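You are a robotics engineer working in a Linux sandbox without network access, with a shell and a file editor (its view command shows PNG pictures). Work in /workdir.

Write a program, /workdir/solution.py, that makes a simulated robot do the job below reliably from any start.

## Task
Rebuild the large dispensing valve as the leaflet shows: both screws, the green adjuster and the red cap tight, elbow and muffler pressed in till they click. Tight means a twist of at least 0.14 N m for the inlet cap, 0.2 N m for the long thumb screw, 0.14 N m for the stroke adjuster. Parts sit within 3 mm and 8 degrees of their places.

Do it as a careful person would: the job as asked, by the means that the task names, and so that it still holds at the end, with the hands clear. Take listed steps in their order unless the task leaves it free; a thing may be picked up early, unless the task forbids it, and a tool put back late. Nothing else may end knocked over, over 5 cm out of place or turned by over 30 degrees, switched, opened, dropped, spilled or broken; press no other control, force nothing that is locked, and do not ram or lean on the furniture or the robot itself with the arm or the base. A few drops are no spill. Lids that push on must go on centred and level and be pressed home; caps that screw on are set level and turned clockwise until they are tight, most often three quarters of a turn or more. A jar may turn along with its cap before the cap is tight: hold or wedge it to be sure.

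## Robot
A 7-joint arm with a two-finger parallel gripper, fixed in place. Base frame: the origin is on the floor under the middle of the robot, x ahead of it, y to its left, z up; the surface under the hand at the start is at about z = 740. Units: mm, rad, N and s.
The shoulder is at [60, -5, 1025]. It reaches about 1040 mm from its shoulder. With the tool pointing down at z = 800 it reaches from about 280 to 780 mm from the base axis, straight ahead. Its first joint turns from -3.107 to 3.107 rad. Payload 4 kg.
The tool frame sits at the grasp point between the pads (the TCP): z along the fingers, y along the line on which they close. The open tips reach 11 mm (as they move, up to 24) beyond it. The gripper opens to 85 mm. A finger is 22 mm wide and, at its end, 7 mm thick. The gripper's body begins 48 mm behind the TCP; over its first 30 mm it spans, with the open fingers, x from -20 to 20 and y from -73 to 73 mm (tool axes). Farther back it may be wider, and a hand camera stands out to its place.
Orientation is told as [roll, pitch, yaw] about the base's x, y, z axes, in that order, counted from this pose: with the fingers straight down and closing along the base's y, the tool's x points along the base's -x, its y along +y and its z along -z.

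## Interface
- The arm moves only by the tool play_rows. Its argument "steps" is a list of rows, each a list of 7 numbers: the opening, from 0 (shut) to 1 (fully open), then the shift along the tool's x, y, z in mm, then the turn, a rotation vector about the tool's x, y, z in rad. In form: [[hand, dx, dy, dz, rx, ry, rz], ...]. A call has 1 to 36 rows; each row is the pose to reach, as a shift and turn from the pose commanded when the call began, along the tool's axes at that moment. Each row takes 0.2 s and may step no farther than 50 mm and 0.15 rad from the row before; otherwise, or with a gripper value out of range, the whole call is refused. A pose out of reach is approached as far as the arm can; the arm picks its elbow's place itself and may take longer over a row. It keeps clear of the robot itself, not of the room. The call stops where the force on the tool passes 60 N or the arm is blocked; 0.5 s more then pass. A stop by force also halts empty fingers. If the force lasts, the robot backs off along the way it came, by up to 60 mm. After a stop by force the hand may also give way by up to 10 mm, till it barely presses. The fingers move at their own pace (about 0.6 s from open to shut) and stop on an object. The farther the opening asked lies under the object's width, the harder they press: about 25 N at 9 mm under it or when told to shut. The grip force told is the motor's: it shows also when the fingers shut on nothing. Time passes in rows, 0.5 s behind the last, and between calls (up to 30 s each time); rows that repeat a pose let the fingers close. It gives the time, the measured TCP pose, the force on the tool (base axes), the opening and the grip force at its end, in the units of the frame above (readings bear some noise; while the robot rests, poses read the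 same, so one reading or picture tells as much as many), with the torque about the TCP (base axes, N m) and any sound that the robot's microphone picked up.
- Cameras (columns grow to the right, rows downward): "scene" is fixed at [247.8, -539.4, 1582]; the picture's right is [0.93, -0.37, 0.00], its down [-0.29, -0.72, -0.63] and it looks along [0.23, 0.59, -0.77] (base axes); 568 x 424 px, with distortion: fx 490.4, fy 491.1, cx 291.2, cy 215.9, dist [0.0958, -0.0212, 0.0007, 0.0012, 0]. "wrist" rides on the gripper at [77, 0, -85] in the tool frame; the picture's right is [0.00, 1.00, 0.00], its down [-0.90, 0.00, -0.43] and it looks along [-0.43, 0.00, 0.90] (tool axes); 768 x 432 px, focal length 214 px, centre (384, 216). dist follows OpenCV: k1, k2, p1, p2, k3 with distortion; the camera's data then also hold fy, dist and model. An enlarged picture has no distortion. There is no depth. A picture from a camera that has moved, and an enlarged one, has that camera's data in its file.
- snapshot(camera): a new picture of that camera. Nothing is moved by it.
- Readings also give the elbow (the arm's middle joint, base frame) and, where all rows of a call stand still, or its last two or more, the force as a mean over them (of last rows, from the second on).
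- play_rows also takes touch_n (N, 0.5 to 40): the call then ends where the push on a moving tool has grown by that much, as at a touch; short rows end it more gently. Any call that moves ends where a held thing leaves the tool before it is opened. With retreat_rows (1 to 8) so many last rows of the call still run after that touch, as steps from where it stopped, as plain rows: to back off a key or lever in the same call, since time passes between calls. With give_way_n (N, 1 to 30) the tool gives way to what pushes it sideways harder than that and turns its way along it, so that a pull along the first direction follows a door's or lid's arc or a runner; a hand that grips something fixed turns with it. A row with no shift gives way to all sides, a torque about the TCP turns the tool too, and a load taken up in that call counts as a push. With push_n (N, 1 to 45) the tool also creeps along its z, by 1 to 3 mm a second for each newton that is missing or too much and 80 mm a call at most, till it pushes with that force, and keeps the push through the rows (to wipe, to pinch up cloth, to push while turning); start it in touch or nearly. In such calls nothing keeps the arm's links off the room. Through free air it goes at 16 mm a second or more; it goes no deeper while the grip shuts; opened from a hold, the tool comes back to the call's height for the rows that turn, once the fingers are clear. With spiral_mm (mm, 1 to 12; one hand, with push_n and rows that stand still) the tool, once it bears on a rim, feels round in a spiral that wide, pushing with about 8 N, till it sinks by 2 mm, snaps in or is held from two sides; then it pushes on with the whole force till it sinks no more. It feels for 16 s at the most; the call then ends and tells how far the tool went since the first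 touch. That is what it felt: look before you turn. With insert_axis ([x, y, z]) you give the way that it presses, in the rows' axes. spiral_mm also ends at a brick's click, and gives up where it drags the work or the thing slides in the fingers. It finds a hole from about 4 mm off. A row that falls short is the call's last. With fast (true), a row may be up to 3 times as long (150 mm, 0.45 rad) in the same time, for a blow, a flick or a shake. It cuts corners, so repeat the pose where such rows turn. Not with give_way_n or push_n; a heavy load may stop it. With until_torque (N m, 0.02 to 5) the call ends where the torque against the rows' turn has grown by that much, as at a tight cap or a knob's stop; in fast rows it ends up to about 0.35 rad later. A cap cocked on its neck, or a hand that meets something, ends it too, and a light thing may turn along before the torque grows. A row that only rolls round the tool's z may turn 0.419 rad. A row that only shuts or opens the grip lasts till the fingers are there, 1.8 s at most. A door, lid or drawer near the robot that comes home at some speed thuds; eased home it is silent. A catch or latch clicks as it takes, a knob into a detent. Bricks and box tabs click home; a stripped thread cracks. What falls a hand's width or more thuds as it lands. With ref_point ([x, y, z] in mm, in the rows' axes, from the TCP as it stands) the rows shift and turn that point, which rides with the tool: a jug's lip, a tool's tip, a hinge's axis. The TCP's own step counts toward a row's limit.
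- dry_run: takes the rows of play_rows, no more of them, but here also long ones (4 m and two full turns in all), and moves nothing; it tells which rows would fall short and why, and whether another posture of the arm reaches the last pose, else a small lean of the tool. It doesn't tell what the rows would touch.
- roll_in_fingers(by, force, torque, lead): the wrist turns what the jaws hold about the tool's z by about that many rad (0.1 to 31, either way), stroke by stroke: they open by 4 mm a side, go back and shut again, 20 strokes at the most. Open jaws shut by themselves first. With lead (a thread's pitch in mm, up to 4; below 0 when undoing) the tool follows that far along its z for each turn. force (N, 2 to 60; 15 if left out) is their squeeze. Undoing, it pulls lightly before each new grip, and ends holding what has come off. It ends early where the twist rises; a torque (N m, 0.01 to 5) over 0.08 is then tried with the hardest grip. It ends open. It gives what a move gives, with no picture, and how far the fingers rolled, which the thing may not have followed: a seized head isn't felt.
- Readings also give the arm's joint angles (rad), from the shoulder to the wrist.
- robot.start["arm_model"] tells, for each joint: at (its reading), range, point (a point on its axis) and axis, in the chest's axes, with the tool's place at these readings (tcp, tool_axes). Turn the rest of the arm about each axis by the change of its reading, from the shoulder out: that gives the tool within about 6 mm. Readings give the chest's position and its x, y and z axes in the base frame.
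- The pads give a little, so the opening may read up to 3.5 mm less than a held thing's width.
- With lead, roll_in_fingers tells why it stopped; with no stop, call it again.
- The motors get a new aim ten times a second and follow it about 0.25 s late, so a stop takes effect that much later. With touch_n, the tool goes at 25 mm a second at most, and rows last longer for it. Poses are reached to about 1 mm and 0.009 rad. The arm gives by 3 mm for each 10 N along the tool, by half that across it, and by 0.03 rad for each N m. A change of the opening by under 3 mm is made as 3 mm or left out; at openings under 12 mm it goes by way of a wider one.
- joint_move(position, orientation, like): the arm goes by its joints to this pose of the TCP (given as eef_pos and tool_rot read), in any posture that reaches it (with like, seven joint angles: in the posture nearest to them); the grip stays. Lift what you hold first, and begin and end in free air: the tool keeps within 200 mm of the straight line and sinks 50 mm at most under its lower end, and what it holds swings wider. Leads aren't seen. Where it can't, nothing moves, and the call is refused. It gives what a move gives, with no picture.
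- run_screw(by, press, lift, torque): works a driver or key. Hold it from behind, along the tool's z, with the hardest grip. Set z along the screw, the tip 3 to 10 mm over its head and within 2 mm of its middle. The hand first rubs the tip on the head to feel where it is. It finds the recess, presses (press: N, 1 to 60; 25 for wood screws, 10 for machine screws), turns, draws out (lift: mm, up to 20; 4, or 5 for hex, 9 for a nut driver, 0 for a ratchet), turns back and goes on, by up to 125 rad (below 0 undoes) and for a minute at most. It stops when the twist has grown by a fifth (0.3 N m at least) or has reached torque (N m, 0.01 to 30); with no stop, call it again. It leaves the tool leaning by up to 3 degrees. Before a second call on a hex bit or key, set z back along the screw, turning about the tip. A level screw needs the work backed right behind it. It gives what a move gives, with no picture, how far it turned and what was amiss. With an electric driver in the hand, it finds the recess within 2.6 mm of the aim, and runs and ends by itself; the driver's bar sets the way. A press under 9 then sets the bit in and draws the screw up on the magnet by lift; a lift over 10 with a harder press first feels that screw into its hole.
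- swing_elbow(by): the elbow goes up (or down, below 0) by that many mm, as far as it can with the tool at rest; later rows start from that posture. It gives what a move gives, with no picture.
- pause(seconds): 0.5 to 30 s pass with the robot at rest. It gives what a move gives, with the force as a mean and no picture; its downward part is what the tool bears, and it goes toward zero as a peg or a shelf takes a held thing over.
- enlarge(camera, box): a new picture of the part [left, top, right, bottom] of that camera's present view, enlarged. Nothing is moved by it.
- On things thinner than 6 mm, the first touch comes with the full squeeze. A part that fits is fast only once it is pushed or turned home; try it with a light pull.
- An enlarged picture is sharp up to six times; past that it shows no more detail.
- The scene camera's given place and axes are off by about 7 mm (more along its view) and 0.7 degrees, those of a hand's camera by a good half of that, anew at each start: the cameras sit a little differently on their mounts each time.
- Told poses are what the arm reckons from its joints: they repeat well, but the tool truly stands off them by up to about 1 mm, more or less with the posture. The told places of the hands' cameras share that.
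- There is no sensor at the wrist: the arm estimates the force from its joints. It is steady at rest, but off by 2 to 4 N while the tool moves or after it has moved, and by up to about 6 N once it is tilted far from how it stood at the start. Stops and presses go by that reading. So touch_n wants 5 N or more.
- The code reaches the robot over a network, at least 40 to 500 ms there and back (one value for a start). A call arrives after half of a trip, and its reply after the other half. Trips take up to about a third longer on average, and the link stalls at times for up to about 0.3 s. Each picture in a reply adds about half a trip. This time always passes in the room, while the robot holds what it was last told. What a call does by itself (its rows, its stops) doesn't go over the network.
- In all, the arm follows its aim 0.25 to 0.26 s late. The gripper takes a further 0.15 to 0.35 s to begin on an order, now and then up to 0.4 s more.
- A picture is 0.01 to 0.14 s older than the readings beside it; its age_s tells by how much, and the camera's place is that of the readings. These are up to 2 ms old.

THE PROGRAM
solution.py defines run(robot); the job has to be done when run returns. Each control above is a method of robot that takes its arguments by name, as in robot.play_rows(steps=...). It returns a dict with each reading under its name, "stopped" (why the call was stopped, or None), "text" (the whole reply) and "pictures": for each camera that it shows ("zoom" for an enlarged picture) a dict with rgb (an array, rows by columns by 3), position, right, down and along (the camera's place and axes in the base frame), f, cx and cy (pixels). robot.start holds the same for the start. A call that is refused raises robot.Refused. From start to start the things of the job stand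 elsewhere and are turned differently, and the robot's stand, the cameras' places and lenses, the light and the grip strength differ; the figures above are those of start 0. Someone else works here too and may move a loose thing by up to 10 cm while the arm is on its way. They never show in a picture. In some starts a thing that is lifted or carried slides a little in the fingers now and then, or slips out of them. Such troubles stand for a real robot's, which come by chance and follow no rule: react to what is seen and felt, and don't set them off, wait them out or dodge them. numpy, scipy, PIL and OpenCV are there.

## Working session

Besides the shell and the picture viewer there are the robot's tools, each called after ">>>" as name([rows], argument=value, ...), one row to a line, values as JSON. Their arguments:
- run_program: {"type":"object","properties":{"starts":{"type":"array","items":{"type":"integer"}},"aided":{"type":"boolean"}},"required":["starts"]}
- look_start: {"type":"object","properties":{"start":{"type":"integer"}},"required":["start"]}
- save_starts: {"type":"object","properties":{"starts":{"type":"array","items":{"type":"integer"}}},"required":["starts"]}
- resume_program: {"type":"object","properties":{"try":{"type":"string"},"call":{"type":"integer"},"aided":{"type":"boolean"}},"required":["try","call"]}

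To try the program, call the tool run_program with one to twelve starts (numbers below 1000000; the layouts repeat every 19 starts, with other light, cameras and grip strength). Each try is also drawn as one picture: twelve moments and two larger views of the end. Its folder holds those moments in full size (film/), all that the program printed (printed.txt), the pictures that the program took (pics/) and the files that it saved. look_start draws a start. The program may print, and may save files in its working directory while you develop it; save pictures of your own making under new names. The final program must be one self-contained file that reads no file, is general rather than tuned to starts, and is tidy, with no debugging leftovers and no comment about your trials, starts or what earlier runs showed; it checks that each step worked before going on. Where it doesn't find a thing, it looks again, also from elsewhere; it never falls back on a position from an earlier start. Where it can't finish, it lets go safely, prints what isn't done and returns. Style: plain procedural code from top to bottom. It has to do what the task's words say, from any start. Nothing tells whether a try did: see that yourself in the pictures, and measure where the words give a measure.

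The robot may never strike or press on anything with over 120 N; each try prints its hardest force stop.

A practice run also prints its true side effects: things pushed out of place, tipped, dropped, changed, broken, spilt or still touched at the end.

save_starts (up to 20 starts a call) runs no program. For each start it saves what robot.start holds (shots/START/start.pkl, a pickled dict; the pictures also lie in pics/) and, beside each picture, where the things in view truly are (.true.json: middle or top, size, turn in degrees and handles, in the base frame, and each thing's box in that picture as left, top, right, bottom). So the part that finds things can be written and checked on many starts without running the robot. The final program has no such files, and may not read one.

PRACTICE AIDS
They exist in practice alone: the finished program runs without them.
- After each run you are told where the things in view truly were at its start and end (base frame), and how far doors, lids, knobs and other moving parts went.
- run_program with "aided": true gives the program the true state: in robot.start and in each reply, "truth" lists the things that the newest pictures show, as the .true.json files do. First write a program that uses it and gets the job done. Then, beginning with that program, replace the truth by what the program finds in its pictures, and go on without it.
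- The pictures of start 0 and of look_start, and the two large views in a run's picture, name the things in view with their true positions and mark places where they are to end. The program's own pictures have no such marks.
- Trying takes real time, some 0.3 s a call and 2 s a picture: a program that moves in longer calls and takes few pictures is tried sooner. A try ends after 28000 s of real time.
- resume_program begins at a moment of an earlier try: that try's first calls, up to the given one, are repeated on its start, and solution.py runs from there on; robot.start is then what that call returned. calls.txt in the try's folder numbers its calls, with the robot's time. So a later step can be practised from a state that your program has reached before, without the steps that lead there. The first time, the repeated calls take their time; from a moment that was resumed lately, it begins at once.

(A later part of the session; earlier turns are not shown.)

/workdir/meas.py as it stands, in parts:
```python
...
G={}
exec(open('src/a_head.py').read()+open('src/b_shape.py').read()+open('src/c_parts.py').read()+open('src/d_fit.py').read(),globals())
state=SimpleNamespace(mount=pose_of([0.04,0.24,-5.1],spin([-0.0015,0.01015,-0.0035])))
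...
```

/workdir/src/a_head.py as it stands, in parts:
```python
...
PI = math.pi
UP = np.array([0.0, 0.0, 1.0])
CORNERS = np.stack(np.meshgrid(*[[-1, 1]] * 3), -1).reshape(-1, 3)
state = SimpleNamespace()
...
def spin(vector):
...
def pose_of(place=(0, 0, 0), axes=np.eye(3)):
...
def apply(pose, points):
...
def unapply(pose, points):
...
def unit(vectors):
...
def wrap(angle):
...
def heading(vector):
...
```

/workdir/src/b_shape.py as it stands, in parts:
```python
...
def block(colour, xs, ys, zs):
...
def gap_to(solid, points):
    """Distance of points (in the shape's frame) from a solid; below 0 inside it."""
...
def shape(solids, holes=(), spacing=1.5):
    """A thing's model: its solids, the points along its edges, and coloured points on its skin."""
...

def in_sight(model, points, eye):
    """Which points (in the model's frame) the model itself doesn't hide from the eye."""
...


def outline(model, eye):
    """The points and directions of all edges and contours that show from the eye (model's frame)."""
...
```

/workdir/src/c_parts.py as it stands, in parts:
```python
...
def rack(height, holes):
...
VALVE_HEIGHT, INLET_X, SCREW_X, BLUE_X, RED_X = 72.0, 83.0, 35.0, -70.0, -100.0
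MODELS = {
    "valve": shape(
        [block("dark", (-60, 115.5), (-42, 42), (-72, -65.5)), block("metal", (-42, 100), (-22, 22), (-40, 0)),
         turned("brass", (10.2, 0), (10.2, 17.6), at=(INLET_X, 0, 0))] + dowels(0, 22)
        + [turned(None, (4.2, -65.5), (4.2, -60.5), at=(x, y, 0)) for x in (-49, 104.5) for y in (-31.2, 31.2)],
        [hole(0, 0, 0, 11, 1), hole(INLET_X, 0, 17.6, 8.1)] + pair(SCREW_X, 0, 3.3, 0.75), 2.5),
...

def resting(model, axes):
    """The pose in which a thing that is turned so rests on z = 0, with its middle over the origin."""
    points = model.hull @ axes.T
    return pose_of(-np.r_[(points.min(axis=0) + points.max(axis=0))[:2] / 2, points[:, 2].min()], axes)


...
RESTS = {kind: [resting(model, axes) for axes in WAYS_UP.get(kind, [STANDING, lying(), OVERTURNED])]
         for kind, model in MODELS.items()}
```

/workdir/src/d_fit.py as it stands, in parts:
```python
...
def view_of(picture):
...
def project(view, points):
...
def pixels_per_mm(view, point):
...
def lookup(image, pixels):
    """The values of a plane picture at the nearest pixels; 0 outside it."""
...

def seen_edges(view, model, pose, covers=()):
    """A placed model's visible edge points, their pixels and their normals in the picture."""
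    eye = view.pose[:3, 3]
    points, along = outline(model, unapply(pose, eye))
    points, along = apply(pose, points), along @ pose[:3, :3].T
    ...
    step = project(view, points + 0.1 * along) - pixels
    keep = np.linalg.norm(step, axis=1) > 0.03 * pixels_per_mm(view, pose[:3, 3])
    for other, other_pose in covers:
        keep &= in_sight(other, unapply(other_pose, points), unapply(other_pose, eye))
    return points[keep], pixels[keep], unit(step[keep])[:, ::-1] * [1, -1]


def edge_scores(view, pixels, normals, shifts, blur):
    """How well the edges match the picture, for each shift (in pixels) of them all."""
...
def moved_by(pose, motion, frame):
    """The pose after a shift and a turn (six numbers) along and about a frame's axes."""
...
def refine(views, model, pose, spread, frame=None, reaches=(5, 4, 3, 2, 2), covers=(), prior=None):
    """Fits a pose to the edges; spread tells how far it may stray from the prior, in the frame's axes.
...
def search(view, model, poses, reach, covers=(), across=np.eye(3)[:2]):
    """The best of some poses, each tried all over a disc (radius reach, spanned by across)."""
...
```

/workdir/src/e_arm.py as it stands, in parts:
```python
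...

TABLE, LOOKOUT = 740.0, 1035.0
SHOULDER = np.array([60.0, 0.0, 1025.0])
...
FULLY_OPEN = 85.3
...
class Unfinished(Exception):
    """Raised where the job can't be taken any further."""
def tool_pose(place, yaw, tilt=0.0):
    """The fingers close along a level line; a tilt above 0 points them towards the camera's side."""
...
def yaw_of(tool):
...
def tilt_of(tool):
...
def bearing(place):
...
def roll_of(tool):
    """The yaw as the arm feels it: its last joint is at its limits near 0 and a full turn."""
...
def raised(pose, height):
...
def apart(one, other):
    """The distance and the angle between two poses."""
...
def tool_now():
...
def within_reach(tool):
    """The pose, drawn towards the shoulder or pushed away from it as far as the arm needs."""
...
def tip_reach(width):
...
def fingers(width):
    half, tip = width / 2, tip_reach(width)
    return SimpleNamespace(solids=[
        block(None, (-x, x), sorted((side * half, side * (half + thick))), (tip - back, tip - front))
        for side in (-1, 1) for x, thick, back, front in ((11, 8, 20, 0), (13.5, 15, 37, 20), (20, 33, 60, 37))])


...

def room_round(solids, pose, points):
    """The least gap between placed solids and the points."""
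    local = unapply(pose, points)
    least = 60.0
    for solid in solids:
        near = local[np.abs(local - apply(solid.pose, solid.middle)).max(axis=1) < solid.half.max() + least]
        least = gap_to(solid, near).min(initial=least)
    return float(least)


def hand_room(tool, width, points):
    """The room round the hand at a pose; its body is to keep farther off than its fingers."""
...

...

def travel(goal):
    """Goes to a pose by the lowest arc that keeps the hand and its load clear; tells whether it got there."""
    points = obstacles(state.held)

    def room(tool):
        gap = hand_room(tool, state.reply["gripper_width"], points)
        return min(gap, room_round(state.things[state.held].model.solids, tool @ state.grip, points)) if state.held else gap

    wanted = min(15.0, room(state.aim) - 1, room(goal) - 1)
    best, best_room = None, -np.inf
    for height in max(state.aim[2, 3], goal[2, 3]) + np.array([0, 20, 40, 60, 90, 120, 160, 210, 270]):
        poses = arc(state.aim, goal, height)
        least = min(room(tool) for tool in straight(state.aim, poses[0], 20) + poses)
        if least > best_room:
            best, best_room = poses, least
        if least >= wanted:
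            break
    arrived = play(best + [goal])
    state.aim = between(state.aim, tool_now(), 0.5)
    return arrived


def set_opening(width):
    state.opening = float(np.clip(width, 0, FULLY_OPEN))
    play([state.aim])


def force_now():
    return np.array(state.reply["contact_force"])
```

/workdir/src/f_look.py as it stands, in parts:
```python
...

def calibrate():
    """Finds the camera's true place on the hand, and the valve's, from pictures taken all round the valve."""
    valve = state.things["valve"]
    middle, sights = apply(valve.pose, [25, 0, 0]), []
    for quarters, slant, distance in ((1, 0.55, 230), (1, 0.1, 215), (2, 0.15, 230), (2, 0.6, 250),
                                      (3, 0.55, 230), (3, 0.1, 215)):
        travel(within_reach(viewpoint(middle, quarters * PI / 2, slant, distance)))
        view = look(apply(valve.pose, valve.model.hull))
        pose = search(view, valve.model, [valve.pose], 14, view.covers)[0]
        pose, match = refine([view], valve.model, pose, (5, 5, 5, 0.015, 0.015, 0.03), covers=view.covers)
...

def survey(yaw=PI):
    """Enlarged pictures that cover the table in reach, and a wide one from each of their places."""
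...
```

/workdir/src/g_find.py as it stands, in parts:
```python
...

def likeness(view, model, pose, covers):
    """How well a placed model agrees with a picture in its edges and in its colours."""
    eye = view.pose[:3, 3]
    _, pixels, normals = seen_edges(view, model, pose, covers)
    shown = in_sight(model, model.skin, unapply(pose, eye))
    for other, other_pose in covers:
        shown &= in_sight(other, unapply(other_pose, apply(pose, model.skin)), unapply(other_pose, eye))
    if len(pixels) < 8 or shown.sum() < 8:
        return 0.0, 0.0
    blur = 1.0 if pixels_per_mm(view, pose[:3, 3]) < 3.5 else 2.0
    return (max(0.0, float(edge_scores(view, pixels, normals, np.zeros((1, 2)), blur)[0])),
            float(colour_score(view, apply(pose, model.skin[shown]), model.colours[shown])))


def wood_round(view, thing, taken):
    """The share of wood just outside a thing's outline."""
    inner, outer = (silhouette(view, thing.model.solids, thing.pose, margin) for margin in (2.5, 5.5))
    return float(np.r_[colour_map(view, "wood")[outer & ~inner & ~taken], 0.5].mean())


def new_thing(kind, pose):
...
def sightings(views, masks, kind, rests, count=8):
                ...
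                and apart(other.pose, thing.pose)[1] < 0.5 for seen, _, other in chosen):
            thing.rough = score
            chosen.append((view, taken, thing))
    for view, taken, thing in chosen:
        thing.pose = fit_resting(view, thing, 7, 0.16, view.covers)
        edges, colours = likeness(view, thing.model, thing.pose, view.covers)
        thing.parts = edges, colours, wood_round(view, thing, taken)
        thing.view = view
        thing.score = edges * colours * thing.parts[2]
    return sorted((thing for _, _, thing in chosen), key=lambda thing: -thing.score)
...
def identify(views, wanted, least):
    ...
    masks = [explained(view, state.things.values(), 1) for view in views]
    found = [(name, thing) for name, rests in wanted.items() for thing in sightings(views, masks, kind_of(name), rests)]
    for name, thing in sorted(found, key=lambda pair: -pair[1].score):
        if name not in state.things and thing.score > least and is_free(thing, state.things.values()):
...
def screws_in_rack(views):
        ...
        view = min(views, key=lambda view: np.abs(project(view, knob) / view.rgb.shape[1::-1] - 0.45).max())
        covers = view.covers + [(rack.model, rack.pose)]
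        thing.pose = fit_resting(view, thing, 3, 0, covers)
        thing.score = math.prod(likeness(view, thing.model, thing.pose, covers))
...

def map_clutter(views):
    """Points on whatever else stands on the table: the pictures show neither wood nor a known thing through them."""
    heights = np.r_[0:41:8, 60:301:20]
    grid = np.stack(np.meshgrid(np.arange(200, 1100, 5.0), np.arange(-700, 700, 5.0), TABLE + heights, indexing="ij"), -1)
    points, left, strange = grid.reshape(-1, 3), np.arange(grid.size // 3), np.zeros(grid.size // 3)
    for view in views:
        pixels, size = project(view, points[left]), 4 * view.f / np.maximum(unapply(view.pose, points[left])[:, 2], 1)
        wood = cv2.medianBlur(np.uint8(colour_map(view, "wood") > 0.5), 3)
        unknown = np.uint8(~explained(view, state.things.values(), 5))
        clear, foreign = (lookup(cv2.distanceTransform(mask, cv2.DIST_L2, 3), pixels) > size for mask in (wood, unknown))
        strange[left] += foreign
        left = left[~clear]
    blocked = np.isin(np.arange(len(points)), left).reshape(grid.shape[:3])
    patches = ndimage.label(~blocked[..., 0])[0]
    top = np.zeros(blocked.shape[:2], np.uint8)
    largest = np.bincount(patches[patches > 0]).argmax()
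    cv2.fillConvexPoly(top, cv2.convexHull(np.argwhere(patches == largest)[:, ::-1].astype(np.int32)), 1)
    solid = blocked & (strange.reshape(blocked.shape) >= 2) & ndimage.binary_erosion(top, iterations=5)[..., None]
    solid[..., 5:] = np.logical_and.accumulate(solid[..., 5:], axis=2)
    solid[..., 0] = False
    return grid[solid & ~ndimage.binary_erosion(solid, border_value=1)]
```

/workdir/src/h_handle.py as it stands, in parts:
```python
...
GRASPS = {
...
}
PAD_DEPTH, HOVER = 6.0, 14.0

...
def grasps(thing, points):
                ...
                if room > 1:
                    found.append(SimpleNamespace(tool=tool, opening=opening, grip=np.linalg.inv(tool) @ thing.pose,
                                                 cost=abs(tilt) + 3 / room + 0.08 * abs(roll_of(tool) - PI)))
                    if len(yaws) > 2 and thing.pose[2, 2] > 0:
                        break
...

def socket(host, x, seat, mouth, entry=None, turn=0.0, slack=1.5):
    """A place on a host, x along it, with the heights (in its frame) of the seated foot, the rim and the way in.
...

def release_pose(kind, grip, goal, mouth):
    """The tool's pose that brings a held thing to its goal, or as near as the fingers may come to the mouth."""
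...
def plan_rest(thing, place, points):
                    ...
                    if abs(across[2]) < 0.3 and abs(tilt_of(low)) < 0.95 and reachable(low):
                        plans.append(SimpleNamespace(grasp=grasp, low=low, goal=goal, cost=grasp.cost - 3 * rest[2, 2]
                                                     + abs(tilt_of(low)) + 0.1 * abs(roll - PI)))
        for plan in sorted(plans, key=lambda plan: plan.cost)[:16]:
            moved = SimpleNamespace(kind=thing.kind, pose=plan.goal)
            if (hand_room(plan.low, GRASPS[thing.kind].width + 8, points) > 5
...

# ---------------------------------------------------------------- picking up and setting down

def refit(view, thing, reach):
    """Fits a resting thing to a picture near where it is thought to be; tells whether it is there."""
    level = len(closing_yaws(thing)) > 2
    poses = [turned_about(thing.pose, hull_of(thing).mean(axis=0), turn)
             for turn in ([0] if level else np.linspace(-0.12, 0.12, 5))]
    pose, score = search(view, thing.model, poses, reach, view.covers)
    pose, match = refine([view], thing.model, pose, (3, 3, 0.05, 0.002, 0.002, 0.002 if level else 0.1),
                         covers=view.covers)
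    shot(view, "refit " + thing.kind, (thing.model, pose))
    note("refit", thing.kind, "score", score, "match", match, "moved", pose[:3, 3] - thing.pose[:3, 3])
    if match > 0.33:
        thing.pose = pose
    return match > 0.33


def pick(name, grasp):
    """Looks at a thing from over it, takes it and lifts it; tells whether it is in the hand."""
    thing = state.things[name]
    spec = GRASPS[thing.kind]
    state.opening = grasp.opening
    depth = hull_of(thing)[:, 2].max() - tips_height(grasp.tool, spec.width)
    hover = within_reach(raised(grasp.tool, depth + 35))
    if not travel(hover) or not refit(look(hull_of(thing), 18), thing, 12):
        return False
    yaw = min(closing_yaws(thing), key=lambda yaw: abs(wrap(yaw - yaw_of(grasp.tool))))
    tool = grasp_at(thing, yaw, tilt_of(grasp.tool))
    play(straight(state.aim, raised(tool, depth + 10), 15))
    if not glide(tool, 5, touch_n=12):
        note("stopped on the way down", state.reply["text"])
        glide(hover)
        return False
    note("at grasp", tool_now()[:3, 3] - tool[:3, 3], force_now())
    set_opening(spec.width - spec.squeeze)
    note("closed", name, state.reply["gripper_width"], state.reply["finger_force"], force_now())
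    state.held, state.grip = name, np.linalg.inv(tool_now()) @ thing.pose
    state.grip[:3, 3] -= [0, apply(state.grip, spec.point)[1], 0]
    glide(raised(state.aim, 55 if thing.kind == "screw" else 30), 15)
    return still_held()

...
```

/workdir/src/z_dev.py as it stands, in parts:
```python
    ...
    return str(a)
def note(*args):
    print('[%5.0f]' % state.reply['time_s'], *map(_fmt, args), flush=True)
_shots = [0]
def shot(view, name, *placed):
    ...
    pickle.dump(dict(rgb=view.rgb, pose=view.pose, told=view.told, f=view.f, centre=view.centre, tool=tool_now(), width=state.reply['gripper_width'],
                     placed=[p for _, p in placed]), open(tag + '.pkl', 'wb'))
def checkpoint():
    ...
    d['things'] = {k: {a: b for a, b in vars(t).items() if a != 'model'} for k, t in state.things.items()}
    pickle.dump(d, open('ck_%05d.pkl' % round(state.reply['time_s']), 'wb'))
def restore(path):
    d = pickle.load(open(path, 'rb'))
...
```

View /workdir/v/o.png

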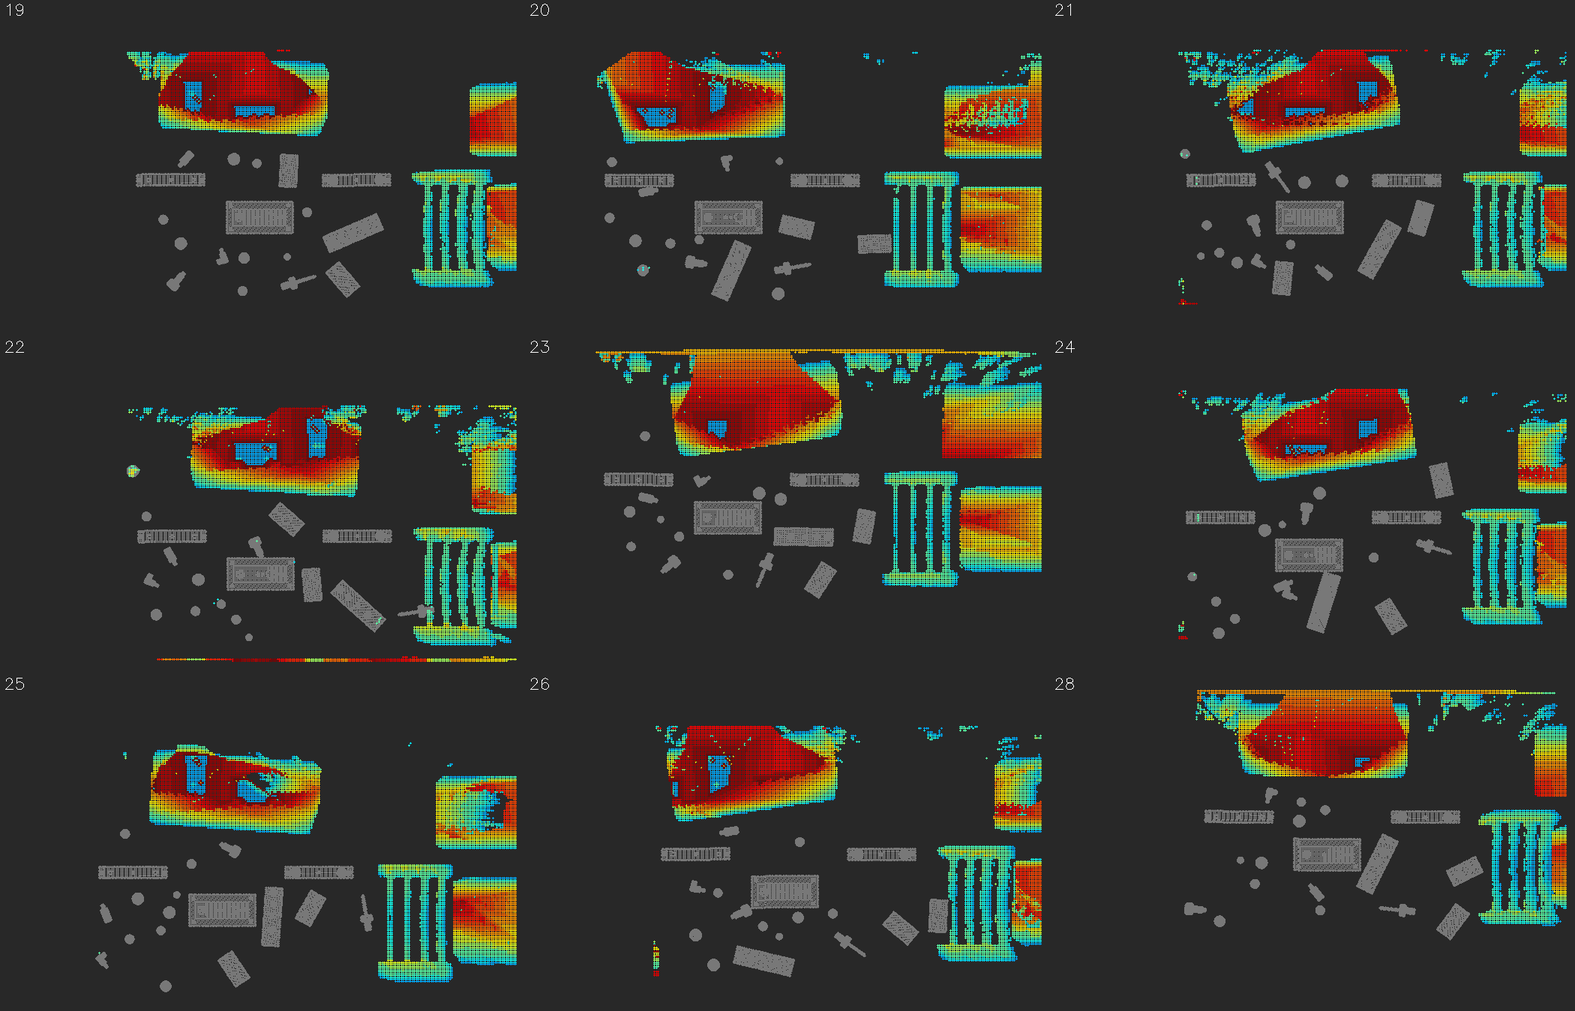

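```bash
cd /workdir
python3 - <<'E'
s=open('src/b_shape.py').read()
a=s.index('def in_sight('); b=s.index('def outline(')
s=s[:a]+'''def in_sight(model, points, eye, holes=()):
    """Which points (in the model's frame) the model doesn't hide from the eye; it may look down some holes."""
    steps = np.array([0.7, 1.5, 2.5, 4, 6, 9, 13, 18, 24, 32, 42, 55, 70, 90, 115])[:, None, None]
    rays = points + steps * unit(eye - points)
    gaps = np.min([gap_to(solid, rays) for solid in model.solids], axis=0)
    for mouth in holes:
        gaps = np.maximum(gaps, mouth.rims[-1][0] - np.linalg.norm((rays - mouth.at)[..., :2], axis=-1))
    return gaps.min(axis=0) > -0.08


'''+s[b:]
open('src/b_shape.py','w').write(s)

s=open('src/d_fit.py').read()
s=s.replace('''def seen_edges(''','''def uncovered(view, points, covers):
    """Which points none of some placed models hides from the camera."""
    shown = np.ones(len(points), bool)
    for model, pose in covers:
        holes = [mouth for mouth in model.holes if mouth.facing > 0]
        shown[shown] = in_sight(model, unapply(pose, points[shown]), unapply(pose, view.pose[:3, 3]), holes)
    return shown


def seen_edges(''',1)
s=s.replace('''    eye = view.pose[:3, 3]
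    points, along = outline(model, unapply(pose, eye))''','''    points, along = outline(model, unapply(pose, view.pose[:3, 3]))''')
s=s.replace('''    keep = np.linalg.norm(step, axis=1) > 0.03 * pixels_per_mm(view, pose[:3, 3])
    for other, other_pose in covers:
        keep &= in_sight(other, unapply(other_pose, points), unapply(other_pose, eye))
''','''    keep = (np.linalg.norm(step, axis=1) > 0.03 * pixels_per_mm(view, pose[:3, 3])) & uncovered(view, points, covers)
''')
open('src/d_fit.py','w').write(s)

s=open('src/e_arm.py').read()
s=s.replace("return SimpleNamespace(solids=[\n        block(None, (-x, x)","return SimpleNamespace(holes=(), solids=[\n        block(None, (-x, x)")
a=s.index('def room_round('); b=s.index('def hand_room(')
s=s[:a]+'''def room_round(solids, pose, points):
    """The least gap between placed solids and the points, up to 40 mm."""
    corners = np.vstack([apply(pose @ solid.pose, solid.corners) for solid in solids])
    near = points[((points > corners.min(axis=0) - 40) & (points < corners.max(axis=0) + 40)).all(axis=1)]
    return float(min(gap_to(solid, unapply(pose, near)).min(initial=40) for solid in solids))


'''+s[b:]
a=s.index('def travel('); b=s.index('def set_opening(')
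s=s[:a]+'''def travel(goal):
    """Goes to a pose by the lowest arc that keeps the hand and its load clear; tells whether it got there."""
    points = obstacles(state.held)
    load = state.things[state.held].model.solids if state.held else None

    def room(tool):
        gap = hand_room(tool, state.reply["gripper_width"], points)
        return min(gap, room_round(load, tool @ state.grip, points)) if load else gap

    least_height = max(state.aim[2, 3], goal[2, 3])
    if np.linalg.norm(goal[:2, 3] - state.aim[:2, 3]) > 30 or apart(state.aim, goal)[1] > 0.3:
        hanging = max(tool[2, 3] - lowest(load, tool @ state.grip) for tool in (state.aim, goal)) if load else 0
        least_height = max(least_height, TABLE + LOOSE_HEIGHT + max(hanging, 30))
    wanted = min(15.0, room(state.aim) - 1, room(goal) - 1)
    best, best_room = None, -np.inf
    for rise in (0, 20, 40, 60, 90, 120, 160, 210, 270):
        poses = arc(state.aim, goal, least_height + rise)
        least = min(room(tool) for tool in straight(state.aim, poses[0], 20) + poses)
        if least > best_room + 1 or least >= wanted:
            best, best_room = poses, least
        if least >= wanted:
            break
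    if best_room < wanted: note("tight travel", best_room, wanted)
    arrived = play(best + [goal])
    if not arrived: note("travel cut", state.reply["stopped"], apart(goal, tool_now()))
    state.aim = between(state.aim, tool_now(), 0.5)
    return arrived


'''+s[b:]
s=s.replace("TABLE, LOOKOUT = 740.0, 1035.0","TABLE, LOOKOUT, LOOSE_HEIGHT = 740.0, 1035.0, 62.0")
open('src/e_arm.py','w').write(s)

s=open('src/f_look.py').read()
s=s.replace('''def calibrate():''','''def look_from(points, yaw, slant, distance, margin):
    """Takes the camera to a viewpoint, farther off where the hand lacks room, and gives a picture of the points."""
    middle, others = (points.min(axis=0) + points.max(axis=0)) / 2, obstacles()
    for farther in range(0, 400, 25):
        tool = viewpoint(middle, yaw, slant, distance)
        tool = within_reach(raised(tool, farther))
        if hand_room(tool, state.opening, others) > 15:
            break
    travel(tool)
    return look(points, margin)


def calibrate():''')
s=s.replace('''    middle, sights = apply(valve.pose, [25, 0, 0]), []
    for quarters, slant, distance in ((1, 0.55, 230), (1, 0.1, 215), (2, 0.15, 230), (2, 0.6, 250),
                                      (3, 0.55, 230), (3, 0.1, 215)):
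        travel(within_reach(viewpoint(middle, quarters * PI / 2, slant, distance)))
        view = look(apply(valve.pose, valve.model.hull))
''','''    sights = []
    for quarters, slant in ((1, 0.55), (1, 0.1), (2, 0.15), (2, 0.55), (3, 0.55), (3, 0.1)):
        view = look_from(apply(valve.pose, valve.model.hull), quarters * PI / 2, slant, 255, 10)
''')
a=s.index('def survey(')
s=s[:a]+'''def survey(shift):
    """Enlarged pictures that cover the table in reach, and a wide one from each of their places.

    A shift of 1 or -1 moves the pictures' borders and shows everything under another angle.
    """
    tiles, wides = [], []
    columns = [-310, 20, 350][::1 if state.aim[1, 3] < 0 else -1]
    for x in (310, 480, 650, 820):
        for y in columns:
            middle = np.array([x + 35 * shift, y + 45 * shift, TABLE])
            tool = viewpoint(middle, PI + 0.15 * shift, (690 - x) / 1100 + 0.25 * shift, 400)
            travel(within_reach(raised(tool, max(0.0, LOOKOUT - tool[2, 3]))))
            tiles.append(look(middle + CORNERS * [125, 225, 0], 0))
            wides.append(enlarged(state.frame / 2, state.frame / 2))
        columns.reverse()
    return tiles, wides
'''
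open('src/f_look.py','w').write(s)

s=open('src/g_find.py').read()
a=s.index('def likeness('); b=s.index('def wood_round(')
s=s[:a]+'''def likeness(view, model, pose, covers):
    """How well a placed model agrees with a picture in its edges and in its colours."""
    _, pixels, normals = seen_edges(view, model, pose, covers)
    skin = apply(pose, model.skin)
    shown = in_sight(model, model.skin, unapply(pose, view.pose[:3, 3])) & uncovered(view, skin, covers)
    if len(pixels) < 8 or shown.sum() < 8:
        return 0.0, 0.0
    blur = 1.0 if pixels_per_mm(view, pose[:3, 3]) < 3.5 else 2.0
    return (max(0.0, float(edge_scores(view, pixels, normals, np.zeros((1, 2)), blur)[0])),
            float(colour_score(view, skin[shown], model.colours[shown])))


def covers_round(view, thing):
    """The fingers and the other things that may hide a thing from the camera."""
    near = spatial.cKDTree(hull_of(thing)[::10, :2])
    return view.covers + [(other.model, other.pose) for name, other in state.things.items() if other is not thing
                          and name != state.held and near.query(hull_of(other)[::10, :2])[0].min() < 70]


'''+s[b:]
s=s.replace('''        covers = view.covers + [(rack.model, rack.pose)]
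''','''        covers = covers_round(view, thing)
''')
a=s.index('def map_clutter(')
s=s[:a]+'''def map_clutter(views):
    """Points on whatever else stands on the table: the pictures show neither wood nor a known thing through them."""
    ticks = np.arange(200, 1050, 5.0), np.arange(-650, 650, 5.0), TABLE + np.r_[0:41:8, 60:281:20]
    grid = np.stack(np.meshgrid(*ticks, indexing="ij"), -1)
    points, left = grid.reshape(-1, 3), np.arange(grid.size // 3)
    steepest, strange = np.zeros(len(points)), np.zeros(len(points), bool)
    for view in views:
        pixels, size = project(view, points[left]), 4 * view.f / np.maximum(unapply(view.pose, points[left])[:, 2], 1)
        wood = cv2.medianBlur(np.uint8(colour_map(view, "wood") > 0.5), 3)
        unknown = np.uint8(~explained(view, state.things.values(), 5))
        clear, foreign = (lookup(cv2.distanceTransform(mask, cv2.DIST_L2, 3), pixels) > size for mask in (wood, unknown))
        steep = unit(view.pose[:3, 3] - points[left])[:, 2] * lookup(~explained(view, [], 5), pixels)
        strange[left] = np.where(steep > steepest[left], foreign, strange[left])
        steepest[left] = np.maximum(steep, steepest[left])
        left = left[~clear]
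    blocked = np.isin(np.arange(len(points)), left).reshape(grid.shape[:3])
    patches = ndimage.label(ndimage.binary_opening(~blocked[..., 0], iterations=3))[0]
    table_top = np.zeros(blocked.shape[:2], np.uint8)
    cells = np.argwhere(patches == np.bincount(patches[patches > 0]).argmax())
    cv2.fillConvexPoly(table_top, cv2.convexHull(cells[:, ::-1].astype(np.int32)), 1)
    solid = blocked & strange.reshape(blocked.shape) & ndimage.binary_erosion(table_top, iterations=5)[..., None]
    solid[..., 6:] = ndimage.binary_opening(np.logical_and.accumulate(solid[..., 5:], axis=2)[..., 1:], np.ones((4, 4, 1)))
    solid &= ~ndimage.binary_erosion(solid)
    solid[..., 0] = solid[1::2, :, 6:] = solid[:, 1::2, 6:] = False
    return grid[solid]


def take_stock(shift):
    """Surveys the table and finds on it the valve, the racks, all parts that are still loose and the clutter."""
    tiles, wides = survey(shift)
    if "valve" not in state.things:
        learn_wood(tiles)
        identify(tiles, {"valve": RESTS["valve"]}, 0.2)
        if "valve" not in state.things:
            return
        state.clutter = map_clutter(tiles + wides)
        calibrate()
        for view in tiles + wides:
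            view.pose = view.told @ state.mount
    for k, (a, b) in enumerate(zip(tiles, wides)): dump(a, "t%02d" % k), dump(b, "w%02d" % k)
    loose = [name for name in SOCKETS if name not in state.done]
    state.things = {name: thing for name, thing in state.things.items() if name not in loose}
    for names in (["tall rack", "low rack", "cover", "cylinder", "plate"], [name for name in loose if name in MODELS]):
        identify(tiles, {name: RESTS[name][:2 if name == "elbow" else 1] for name in names}, 0.15)
    if "tall rack" in state.things:
        standing = [thing for thing in screws_in_rack(tiles) if thing.score > 0.22]
        state.things.update(zip([name for name in loose if kind_of(name) == "screw"], standing))
    identify(tiles, {name: RESTS[kind_of(name)] for name in loose}, 0.15)
    state.clutter = map_clutter(tiles + wides)
    note("stock", {name: round(thing.score, 2) for name, thing in state.things.items() if thing.score < 0.3}, "missing", [name for name in loose if name not in state.things])


def look_for(name):
    """Finds a part again, first round where it was last and then all over the table."""
    if name in state.things:
        area = np.r_[middle_of(state.things.pop(name))[:2], TABLE] + CORNERS * [130, 130, 0]
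        for yaw, slant in ((PI, 0.2), (PI / 2, 0.35), (3 * PI / 2, 0.35)):
            view = look_from(area, bearing(area.mean(axis=0)) + yaw, slant, 330, 0)
            identify([view], {name: RESTS[kind_of(name)]}, 0.2)
            shot(view, "look for " + name, *[(t.model, t.pose) for k, t in state.things.items() if k == name])
            if name in state.things:
                note("found again", name, state.things[name].pose, state.things[name].score)
                return
    for shift in (1, -1):
        take_stock(shift)
        if name in state.things:
            return
    raise Unfinished(f"the {name} can't be found")
'''
s=s.replace('''    found = [(name, thing) for name, rests in wanted.items() for thing in sightings(views, masks, kind_of(name), rests)]
''','''    found = [(name, thing) for name, rests in wanted.items() if name not in state.things
             for thing in sightings(views, masks, kind_of(name), rests)]
''')
s=s.replace("        thing.view = view\n","").replace("            thing.rough = score\n","")
s=s.replace('''        edges, colours = likeness(view, thing.model, thing.pose, view.covers)
        thing.parts = edges, colours, wood_round(view, thing, taken)
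        thing.score = edges * colours * thing.parts[2]
''','''        thing.score = math.prod(likeness(view, thing.model, thing.pose, view.covers)) * wood_round(view, thing, taken)
''')
open('src/g_find.py','w').write(s)

s=open('src/h_handle.py').read()
a=s.index('def socket('); b=s.index('def release_pose(')
s=s[:a]+s[b:]
s=s.replace('''                    found.append(SimpleNamespace(tool=tool, opening=opening, grip=np.linalg.inv(tool) @ thing.pose,
                                                 cost=abs(tilt) + 3 / room + 0.08 * abs(roll_of(tool) - PI)))
''','''                    failures = sum(apart(tool, other)[0] < 20 and apart(tool, other)[1] < 0.5 for other in state.failed)
                    found.append(SimpleNamespace(tool=tool, opening=opening, grip=np.linalg.inv(tool) @ thing.pose,
                                                 cost=abs(tilt) + 3 / room + 0.08 * abs(roll_of(tool) - PI) + failures))
''')
s=s.replace("SimpleNamespace(grasp=grasp, low=low, goal=goal, cost=grasp.cost - 3 * rest[2, 2]\n                                                     + abs(tilt_of(low)) + 0.1 * abs(roll - PI)))",
 "SimpleNamespace(grasp=grasp, low=low, goal=goal, place=None, cost=grasp.cost\n                                                     - 3 * rest[2, 2] + abs(tilt_of(low)) + 0.1 * abs(roll - PI)))")
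s=s.replace("moved = SimpleNamespace(kind=thing.kind, pose=plan.goal)","moved = new_thing(thing.kind, plan.goal)")
a=s.index('# ---------------------------------------------------------------- picking up')
s=s[:a]+'''# ---------------------------------------------------------------- picking up and setting down

def refit(view, thing):
    """Fits a resting thing to a close picture, near where it is thought to be; tells whether it is there."""
    covers = covers_round(view, thing)
    pose = fit_resting(view, thing, 12, 0.12, covers)
    edges, colours = likeness(view, thing.model, pose, covers)
    shot(view, "refit " + thing.kind, (thing.model, pose))
    note("refit", thing.kind, "e", edges, "c", colours, "moved", pose[:3, 3] - thing.pose[:3, 3])
    if edges * math.sqrt(colours) < 0.17:
        return False
    thing.pose = pose
    return True


def still_held():
    """Whether the fingers still hold their load; a lost load is thought to lie under the hand."""
    thing = state.things[state.held]
    if not -4.5 < state.reply["gripper_width"] - GRASPS[thing.kind].width < 3:
        note("LOST", state.held, state.reply["gripper_width"], state.reply["stopped"], state.reply.get("heard"))
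        thing.pose = pose_of(np.r_[tool_now()[:2, 3] - middle_of(thing)[:2], 0]) @ thing.pose
        state.held = None
        set_opening(state.reply["gripper_width"] + 10)
    return state.held is not None


def pick(name, grasp):
    """Looks at a thing from over it, takes it and lifts it; tells whether it is in the hand."""
    thing = state.things[name]
    spec = GRASPS[thing.kind]
    state.opening = grasp.opening
    depth = hull_of(thing)[:, 2].max() - tips_height(grasp.tool, spec.width)
    hover = within_reach(raised(grasp.tool, depth + 35))
    if not travel(hover) or not refit(look(hull_of(thing), 18), thing):
        return False
    yaw = min(closing_yaws(thing), key=lambda yaw: abs(wrap(yaw - yaw_of(grasp.tool))))
    tool = grasp_at(thing, yaw, tilt_of(grasp.tool))
    play(straight(state.aim, raised(tool, depth + 10), 15))
    if not glide(tool, 5, touch_n=12) and tool_now()[2, 3] > tool[2, 3] + 2:
        note("STOPPED on the way down", state.reply["stopped"], tool_now()[:3, 3] - tool[:3, 3], force_now())
        glide(hover)
        return False
    set_opening(spec.width - spec.squeeze)
    note("closed", name, state.reply["gripper_width"], "off", tool_now()[:3, 3] - tool[:3, 3], force_now())
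    state.held, state.grip = name, np.linalg.inv(tool_now()) @ thing.pose
    state.grip[:3, 3] -= [0, apply(state.grip, spec.point)[1], 0]
    if still_held():
        glide(raised(state.aim, 55 if thing.kind == "screw" else 30), 15)
    return state.held is not None and still_held()


def let_go(pose):
    """Opens the fingers and lifts them off a thing that is left at a pose."""
    thing = state.things[state.held]
    thing.pose, state.held = pose, None
    set_opening(GRASPS[thing.kind].width + 8)
    glide(raised(state.aim, max(10.0, hull_of(thing)[:, 2].max() + 15 - tips_height(state.aim, 0))), 15)


def measure_grip(view):
    """Fits the held thing to a picture, both as it was taken and as it would hang after a slide."""
    thing, tool = state.things[state.held], tool_now()
    taken = tool @ state.grip
    frame = pose_of(apply(taken, GRASPS[thing.kind].point), tool[:3, :3])
    steady = refine([view], thing.model, taken, (0.6, 0.3, 0.2, 0.004, 0.01, 0.004), frame, (8, 6, 4, 3, 2), view.covers)[0]
    swung = [moved_by(taken, np.array([0, 0, 0, 0, angle, 0]), frame) for angle in np.linspace(-0.3, 0.3, 13)]
    slid = search(view, thing.model, swung, 9, view.covers, np.array([UP, 0.1 * tool[:3, 1]]))[0]
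    slid = refine([view], thing.model, slid, (1, 0.3, 1, 0.004, 0.05, 0.004), frame, (8, 6, 4, 3, 2), view.covers)[0]
    fits = [likeness(view, thing.model, pose, view.covers)[0] for pose in (steady, slid)]
    change = lambda pose: np.r_[unapply(frame, apply(pose, GRASPS[thing.kind].point)), Rotation.from_matrix(tool[:3, :3].T @ pose[:3, :3] @ taken[:3, :3].T @ tool[:3, :3]).as_rotvec()[1]]
    note("grip", thing.kind, np.array(fits), change(steady), change(slid), "SLID" * bool(fits[1] > 1.25 * fits[0]))
    state.grip = np.linalg.inv(tool) @ (slid if fits[1] > 1.25 * fits[0] else steady)


def set_down(goal):
    """Sets the held thing down at a pose where it can rest."""
    thing = state.things[state.held]
    travel(raised(goal @ np.linalg.inv(state.grip), 55 if thing.kind == "screw" else 20))
    if still_held():
        low = release_pose(thing.kind, state.grip, raised(goal, -0.5), TABLE - 1)
        glide(low, 2.5, touch_n=6)
        note("set down", tool_now()[:3, 3] - low[:3, 3], force_now())
        let_go(goal)


def feel_for_hole():
    """Presses the held thing down in a widening spiral till it sinks no more."""
    rows = [[state.opening / FULLY_OPEN, 0, 0, 0, 0, 0, 0]] * 3
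    state.reply = state.robot.play_rows(steps=rows, push_n=10, spiral_mm=4, insert_axis=(-state.aim[2, :3]).tolist())
    state.aim = tool_now()
    note("SPIRAL", state.reply["stopped"], state.reply["text"].split("chest axes")[1][50:])


def insert(plan):
    """Carries the held thing over its socket, aims by a picture of both and lowers it; tells whether it went in."""
    thing, place = state.things[state.held], plan.place
    host = state.things[place.host]

    def over(host_pose):
        return raised(host_pose @ plan.spot, place.rise) @ np.linalg.inv(state.grip)

    for _ in range(2):
        arrived = travel(over(host.pose))
        if not still_held() or not arrived:
            return False
        mouth = apply(host.pose, [place.pose[0, 3], 0, place.mouth])
        view = look(np.vstack([apply(tool_now() @ state.grip, thing.model.hull), mouth + CORNERS * [20, 20, 0]]), 12)
        measure_grip(view)
        covers = covers_round(view, host) + [(thing.model, tool_now() @ state.grip)]
        host_pose, match = refine([view], host.model, host.pose, (0.5, 0.5, 0.05, 0.001, 0.001, 0.002), covers=covers)
        shot(view, "insert " + state.held, (thing.model, tool_now() @ state.grip), (host.model, host_pose))
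        low = release_pose(thing.kind, state.grip, host_pose @ plan.spot, host_pose[2, 3] + place.mouth)
        wanted = max(low[2, 3], (host_pose @ plan.spot @ np.linalg.inv(state.grip))[2, 3] + place.slack)
        glide(over(host_pose), 5)
        glide(raised(state.aim, 4 - HOVER), 5)
        note("host", match, host_pose[:3, 3] - host.pose[:3, 3], "aim error", tool_now()[:3, 3] - state.aim[:3, 3])
        glide(low, 2.5, touch_n=10)
        note("lowered", state.held, "short", tool_now()[2, 3] - wanted, "off", tool_now()[:2, 3] - low[:2, 3], force_now(), state.reply.get("heard"))
        if still_held() and tool_now()[2, 3] > wanted + 2:
            feel_for_hole()
            note("after spiral short", tool_now()[2, 3] - wanted, "off", tool_now()[:2, 3] - low[:2, 3], force_now())
        if not state.held or not still_held():
            return False
        if tool_now()[2, 3] < wanted + 3.5:
            return True
        glide(raised(state.aim, over(host_pose)[2, 3] - state.aim[2, 3]), 8)
    return False
'''
open('src/h_handle.py','w').write(s)

s=open('src/c_parts.py').read()
s=s.replace("}\n\n\n\ndef resting","}\n\n\ndef resting")
s+='''HOVER = 14.0


def socket(host, x, seat, mouth, entry=None, turn=0.0, slack=0.0, lead=0.0, torque=0.0):
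    """A place on a host, x along it, with the heights (in its frame) of the seated foot, the rim and the way in.

    A thread (with its lead, and the torque to turn it to) or a catch first holds the foot up by the slack.
    """
    return SimpleNamespace(host=host, pose=pose_of((x, 0, seat), spin(turn * UP)), mouth=mouth, slack=slack,
                           rise=(mouth if entry is None else entry) - seat + HOVER, lead=lead, torque=torque)


# The parts in the leaflet's order.
SOCKETS = {
    "strainer": socket("valve", INLET_X, 0, 17.6),
    "cap": socket("valve", INLET_X, 5, 0, entry=28, slack=3.5, lead=1.5, torque=0.21),
    "seat": socket("valve", 0, -33, 0),
    "lantern ring": socket("valve", 0, -15, 0),
    "packing": socket("valve", 0, 0, 0),
    "plate": socket("valve", 0, 0, 0, entry=22),
    "cylinder": socket("plate", 0, 12, 12, entry=22),
    "buffer ring": socket("cylinder", 0, 8, 46),
    "piston": socket("cylinder", 0, -35, 46, entry=54),
    "spring": socket("cylinder", 0, 34, 46, entry=60),
    "cup": socket("cylinder", 0, 52.5, 46, entry=61),
    "cover": socket("cylinder", 0, 46, 46, entry=66),
    "first screw": socket("cover", SCREW_X, -66.7, 26, slack=7.2, lead=1.0, torque=0.3),
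    "second screw": socket("cover", -SCREW_X, -66.7, 26, slack=7.2, lead=1.0, torque=0.3),
    "adjuster": socket("cover", 0, 21.3, 31, slack=3.7, lead=1.0, torque=0.21),
    "elbow": socket("cover", BLUE_X, 13.5, 27, turn=-PI / 2, slack=1.2),
    "muffler": socket("cover", RED_X, 13.5, 27, slack=1.2),
}
'''
open('src/c_parts.py','w').write(s)
s=open('src/h_handle.py').read().replace("PAD_DEPTH, HOVER = 6.0, 14.0","PAD_DEPTH = 6.0"); open('src/h_handle.py','w').write(s)
E
cat > src/i_job.py <<'E'


# ---------------------------------------------------------------- the job

def height_in_place(name):
    """How far above its expected pose a part is seen in the valve; None where it isn't seen from any side."""
    thing, place = state.things[name], SOCKETS[name]
    host, hull = state.things[place.host], hull_of(thing)
    mouth = apply(host.pose, [place.pose[0, 3], 0, place.mouth])
    sunk = hull[:, 2].max() < mouth[2] + 5
    points = np.vstack([hull[hull[:, 2] > min(mouth[2], hull[:, 2].max() - 1)], mouth + CORNERS * [25, 25, 0]])
    heights = []
    for yaw in (PI / 2, PI, 3 * PI / 2):
        view = look_from(points, yaw, 0.3 if sunk else 0.6, 200, 10)
        host_pose = refine([view], host.model, host.pose, (0.5, 0.5, 0.05, 1e-4, 1e-4, 0.002),
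                           covers=covers_round(view, host))[0]
        covers, expected = covers_round(view, thing), host_pose @ np.linalg.inv(host.pose) @ thing.pose
        pose = search(view, thing.model, [raised(expected, rise) for rise in np.arange(-2, 13, 2)], 0.7, covers)[0]
        pose = refine([view], thing.model, pose, (0.3, 0.3, 2, 1e-4, 1e-4, 0.02), covers=covers)[0]
        edges, colours = likeness(view, thing.model, pose, covers)
        shot(view, "check " + name, (thing.model, pose), (host.model, host_pose))
        note("check", name, "e", edges, "c", colours, "off", pose[:3, 3] - expected[:3, 3], wrap(heading(pose[:3, 0]) - heading(expected[:3, 0])))
        if edges * math.sqrt(colours) > 0.15:
            heights.append(pose[2, 3] - expected[2, 3])
            if heights[-1] < SEATED:
                break
    return min(heights, default=None)


def press(name, force):
    """Presses on a part's top with the shut fingertips; tells whether it was heard to click."""
    thing = state.things[name]
    tool = tool_pose(np.r_[thing.pose[:2, 3], hull_of(thing)[:, 2].max() + tip_reach(0)], PI / 2)
    state.opening = 0.0
    if not travel(raised(tool, 25)):
        return False
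    glide(raised(tool, 5))
    glide(raised(tool, -14), 1.2, touch_n=force)
    heard = state.reply.get("heard")
    note("press", name, tool_now()[:3, 3] - tool[:3, 3], force_now(), state.reply["stopped"], heard)
    glide(raised(tool, 30))
    return heard is not None and "snap" in heard


def tighten(name):
    """Takes a standing part from above and turns it in; tells whether it came to its torque twice running."""
    thing, place = state.things[name], SOCKETS[name]
    tool = grasp_at(thing, 3 * PI / 2, 0.0)
    state.opening = GRASPS[thing.kind].width + 12
    if not travel(raised(tool, 35)) or not glide(tool, 5, touch_n=12):
        return False
    stops = 0
    for _ in range(7):
        state.reply = state.robot.roll_in_fingers(by=31, force=15, torque=place.torque, lead=place.lead)
        state.aim = tool_now()
        note("roll", name, state.reply["stopped"], state.reply.get("fingers rolled"), state.reply.get("strokes"), state.aim[:3, 3] - tool[:3, 3], state.reply.get("heard"))
        stops = stops + 1 if "torque" in (state.reply["stopped"] or "") else 0
        if stops == 2:
            break
    glide(raised(state.aim, 35))
    return stops == 2


def bring(name):
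    """Takes a part from the table into its socket, by way of another resting place where the hand needs one."""
    place, state.failed = SOCKETS[name], []
    lost = name not in state.things
    for _ in range(9):
        if lost:
            look_for(name)
        thing, points = state.things[name], obstacles(name)
        plan = plan_next(thing, place, points) or plan_rest(thing, place, points)
        if plan is None:
            raise Unfinished(f"the hand finds no way to take the {name}")
        note("plan", name, "pick", yaw_of(plan.grasp.tool), tilt_of(plan.grasp.tool), plan.grasp.opening, "put", plan.place and plan.place.host, plan.low[:3, 3], yaw_of(plan.low), tilt_of(plan.low))
        lost = not pick(name, plan.grasp)
        if lost:
            state.failed.append(plan.grasp.tool)
        elif plan.place is None:
            set_down(plan.goal)
        elif not insert(plan):
            lost = True
            if state.held:
                set_down(thing.pose)
        elif plan.place is not place:
            let_go(state.things[plan.place.host].pose @ plan.spot)
        else:
            let_go(raised(state.things[place.host].pose @ place.pose, place.slack))
            height = height_in_place(name)
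            if height is not None:
                return height
            lost = True
    raise Unfinished(f"the {name} didn't get into its place")


def install(name):
    """Puts a part in, makes it fast where it has a thread or a catch, and checks that it sits in its place."""
    place = SOCKETS[name]
    height = bring(name)
    if height > SEATED:
        press(name, 12)
        height = height_in_place(name)
    if height is None or height > SEATED:
        raise Unfinished(f"the {name} doesn't sit in its place")
    if FAST and place.lead: state.done.append(name); return
    if place.lead and not (tighten(name) or tighten(name)):
        raise Unfinished(f"the {name} doesn't get tight")
    if place.slack and not place.lead and not (press(name, 24) or press(name, 38)):
        raise Unfinished(f"the {name} doesn't click home")
    if place.slack:
        state.things[name].pose = raised(state.things[name].pose, -place.slack)
        height = height_in_place(name)
        if height is None or height > SEATED:
            raise Unfinished(f"the {name} hasn't gone all the way in")
    state.done.append(name)


def begin(robot):
    picture = robot.start["pictures"]["wrist"]
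    state.robot, state.reply = robot, robot.start
    state.aim, state.opening, state.mount = tool_now(), FULLY_OPEN, np.eye(4)
    state.camera = np.linalg.inv(state.aim) @ view_of(picture).told
    state.focal, state.frame = picture["f"], np.array(picture["rgb"].shape[1::-1], float)
    state.things, state.clutter, state.done, state.failed = {}, np.zeros((0, 3)), [], []
    state.held, state.grip = None, None


def withdraw():
    """Puts back whatever is still in the hand, and takes the hand up and away from the work."""
    if state.held:
        set_down(state.things[state.held].pose)
    travel(tool_pose((380, 0, LOOKOUT + 30), PI))


def run(robot):
    begin(robot) if RESUME is None else resume(robot)
    try:
        for shift in (0, 1, -1):
            if "valve" not in state.things:
                take_stock(shift)
        if "valve" not in state.things:
            raise Unfinished("the valve can't be found")
        for name in SOCKETS:
            checkpoint()
            if name in state.done: continue
            if name == STOP: break
            install(name)
    except (Unfinished, robot.Refused) as reason:
        print(f"Stopped: {reason}. Not done: {', '.join(name for name in SOCKETS if name not in state.done)}.")
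    withdraw()
    summary()
E
sed -i 's/^HOVER = 14.0/HOVER, SEATED = 14.0, 3.0/' src/c_parts.py
python3 - <<'E'
s=open('/workdir/src/z_dev.py').read()
a=s.index('def note('); b=s.index('_shots = [0]')
s=s[:a]+'''_log = []
def note(*args):
    line = ' '.join(['[%4.0f]' % state.reply['time_s'], *map(_fmt, args)])
    if any(w in line for w in ('LOST', 'SLID', 'SPIRAL', 'STOPPED', 'found again', 'travel cut', 'stock')): _log.append(line[:150])
    with open('log.txt', 'a') as f: f.write(line + '\\n')
def summary():
    print('\\n'.join(_log[:12])); print('done', len(state.done))
def resume(robot):
    state.robot, state.reply = robot, robot.start
    restore(RESUME)
FAST, STOP, RESUME = True, "strainer", None
'''+s[b:]
s=s.replace("placed=[p for _, p in placed]), open","placed=[p for _, p in placed], truth=state.reply.get('truth'), things={k: (t.kind, t.pose) for k, t in state.things.items()}, held=state.held, grip=state.grip, wood=getattr(state, 'wood', None)), open")
s=s.replace("round(state.reply['time_s']), 'wb'))","round(state.reply['time_s']), 'wb'))\n    note('checkpoint', len(state.done))")
open('/workdir/src/z_dev.py','w').write(s)
E
./mk.sh; python3 t_cl.py 19,20,21,22,23,24,25,26,28
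```

```text
Traceback (most recent call last):
  File "/workdir/t_cl.py", line 6, in <module>
    S=screws_in_rack(vs); T=true_places(s)
  File "<string>", line 994, in screws_in_rack
  File "<string>", line 849, in covers_round
AttributeError: 'types.SimpleNamespace' object has no attribute 'held'
```

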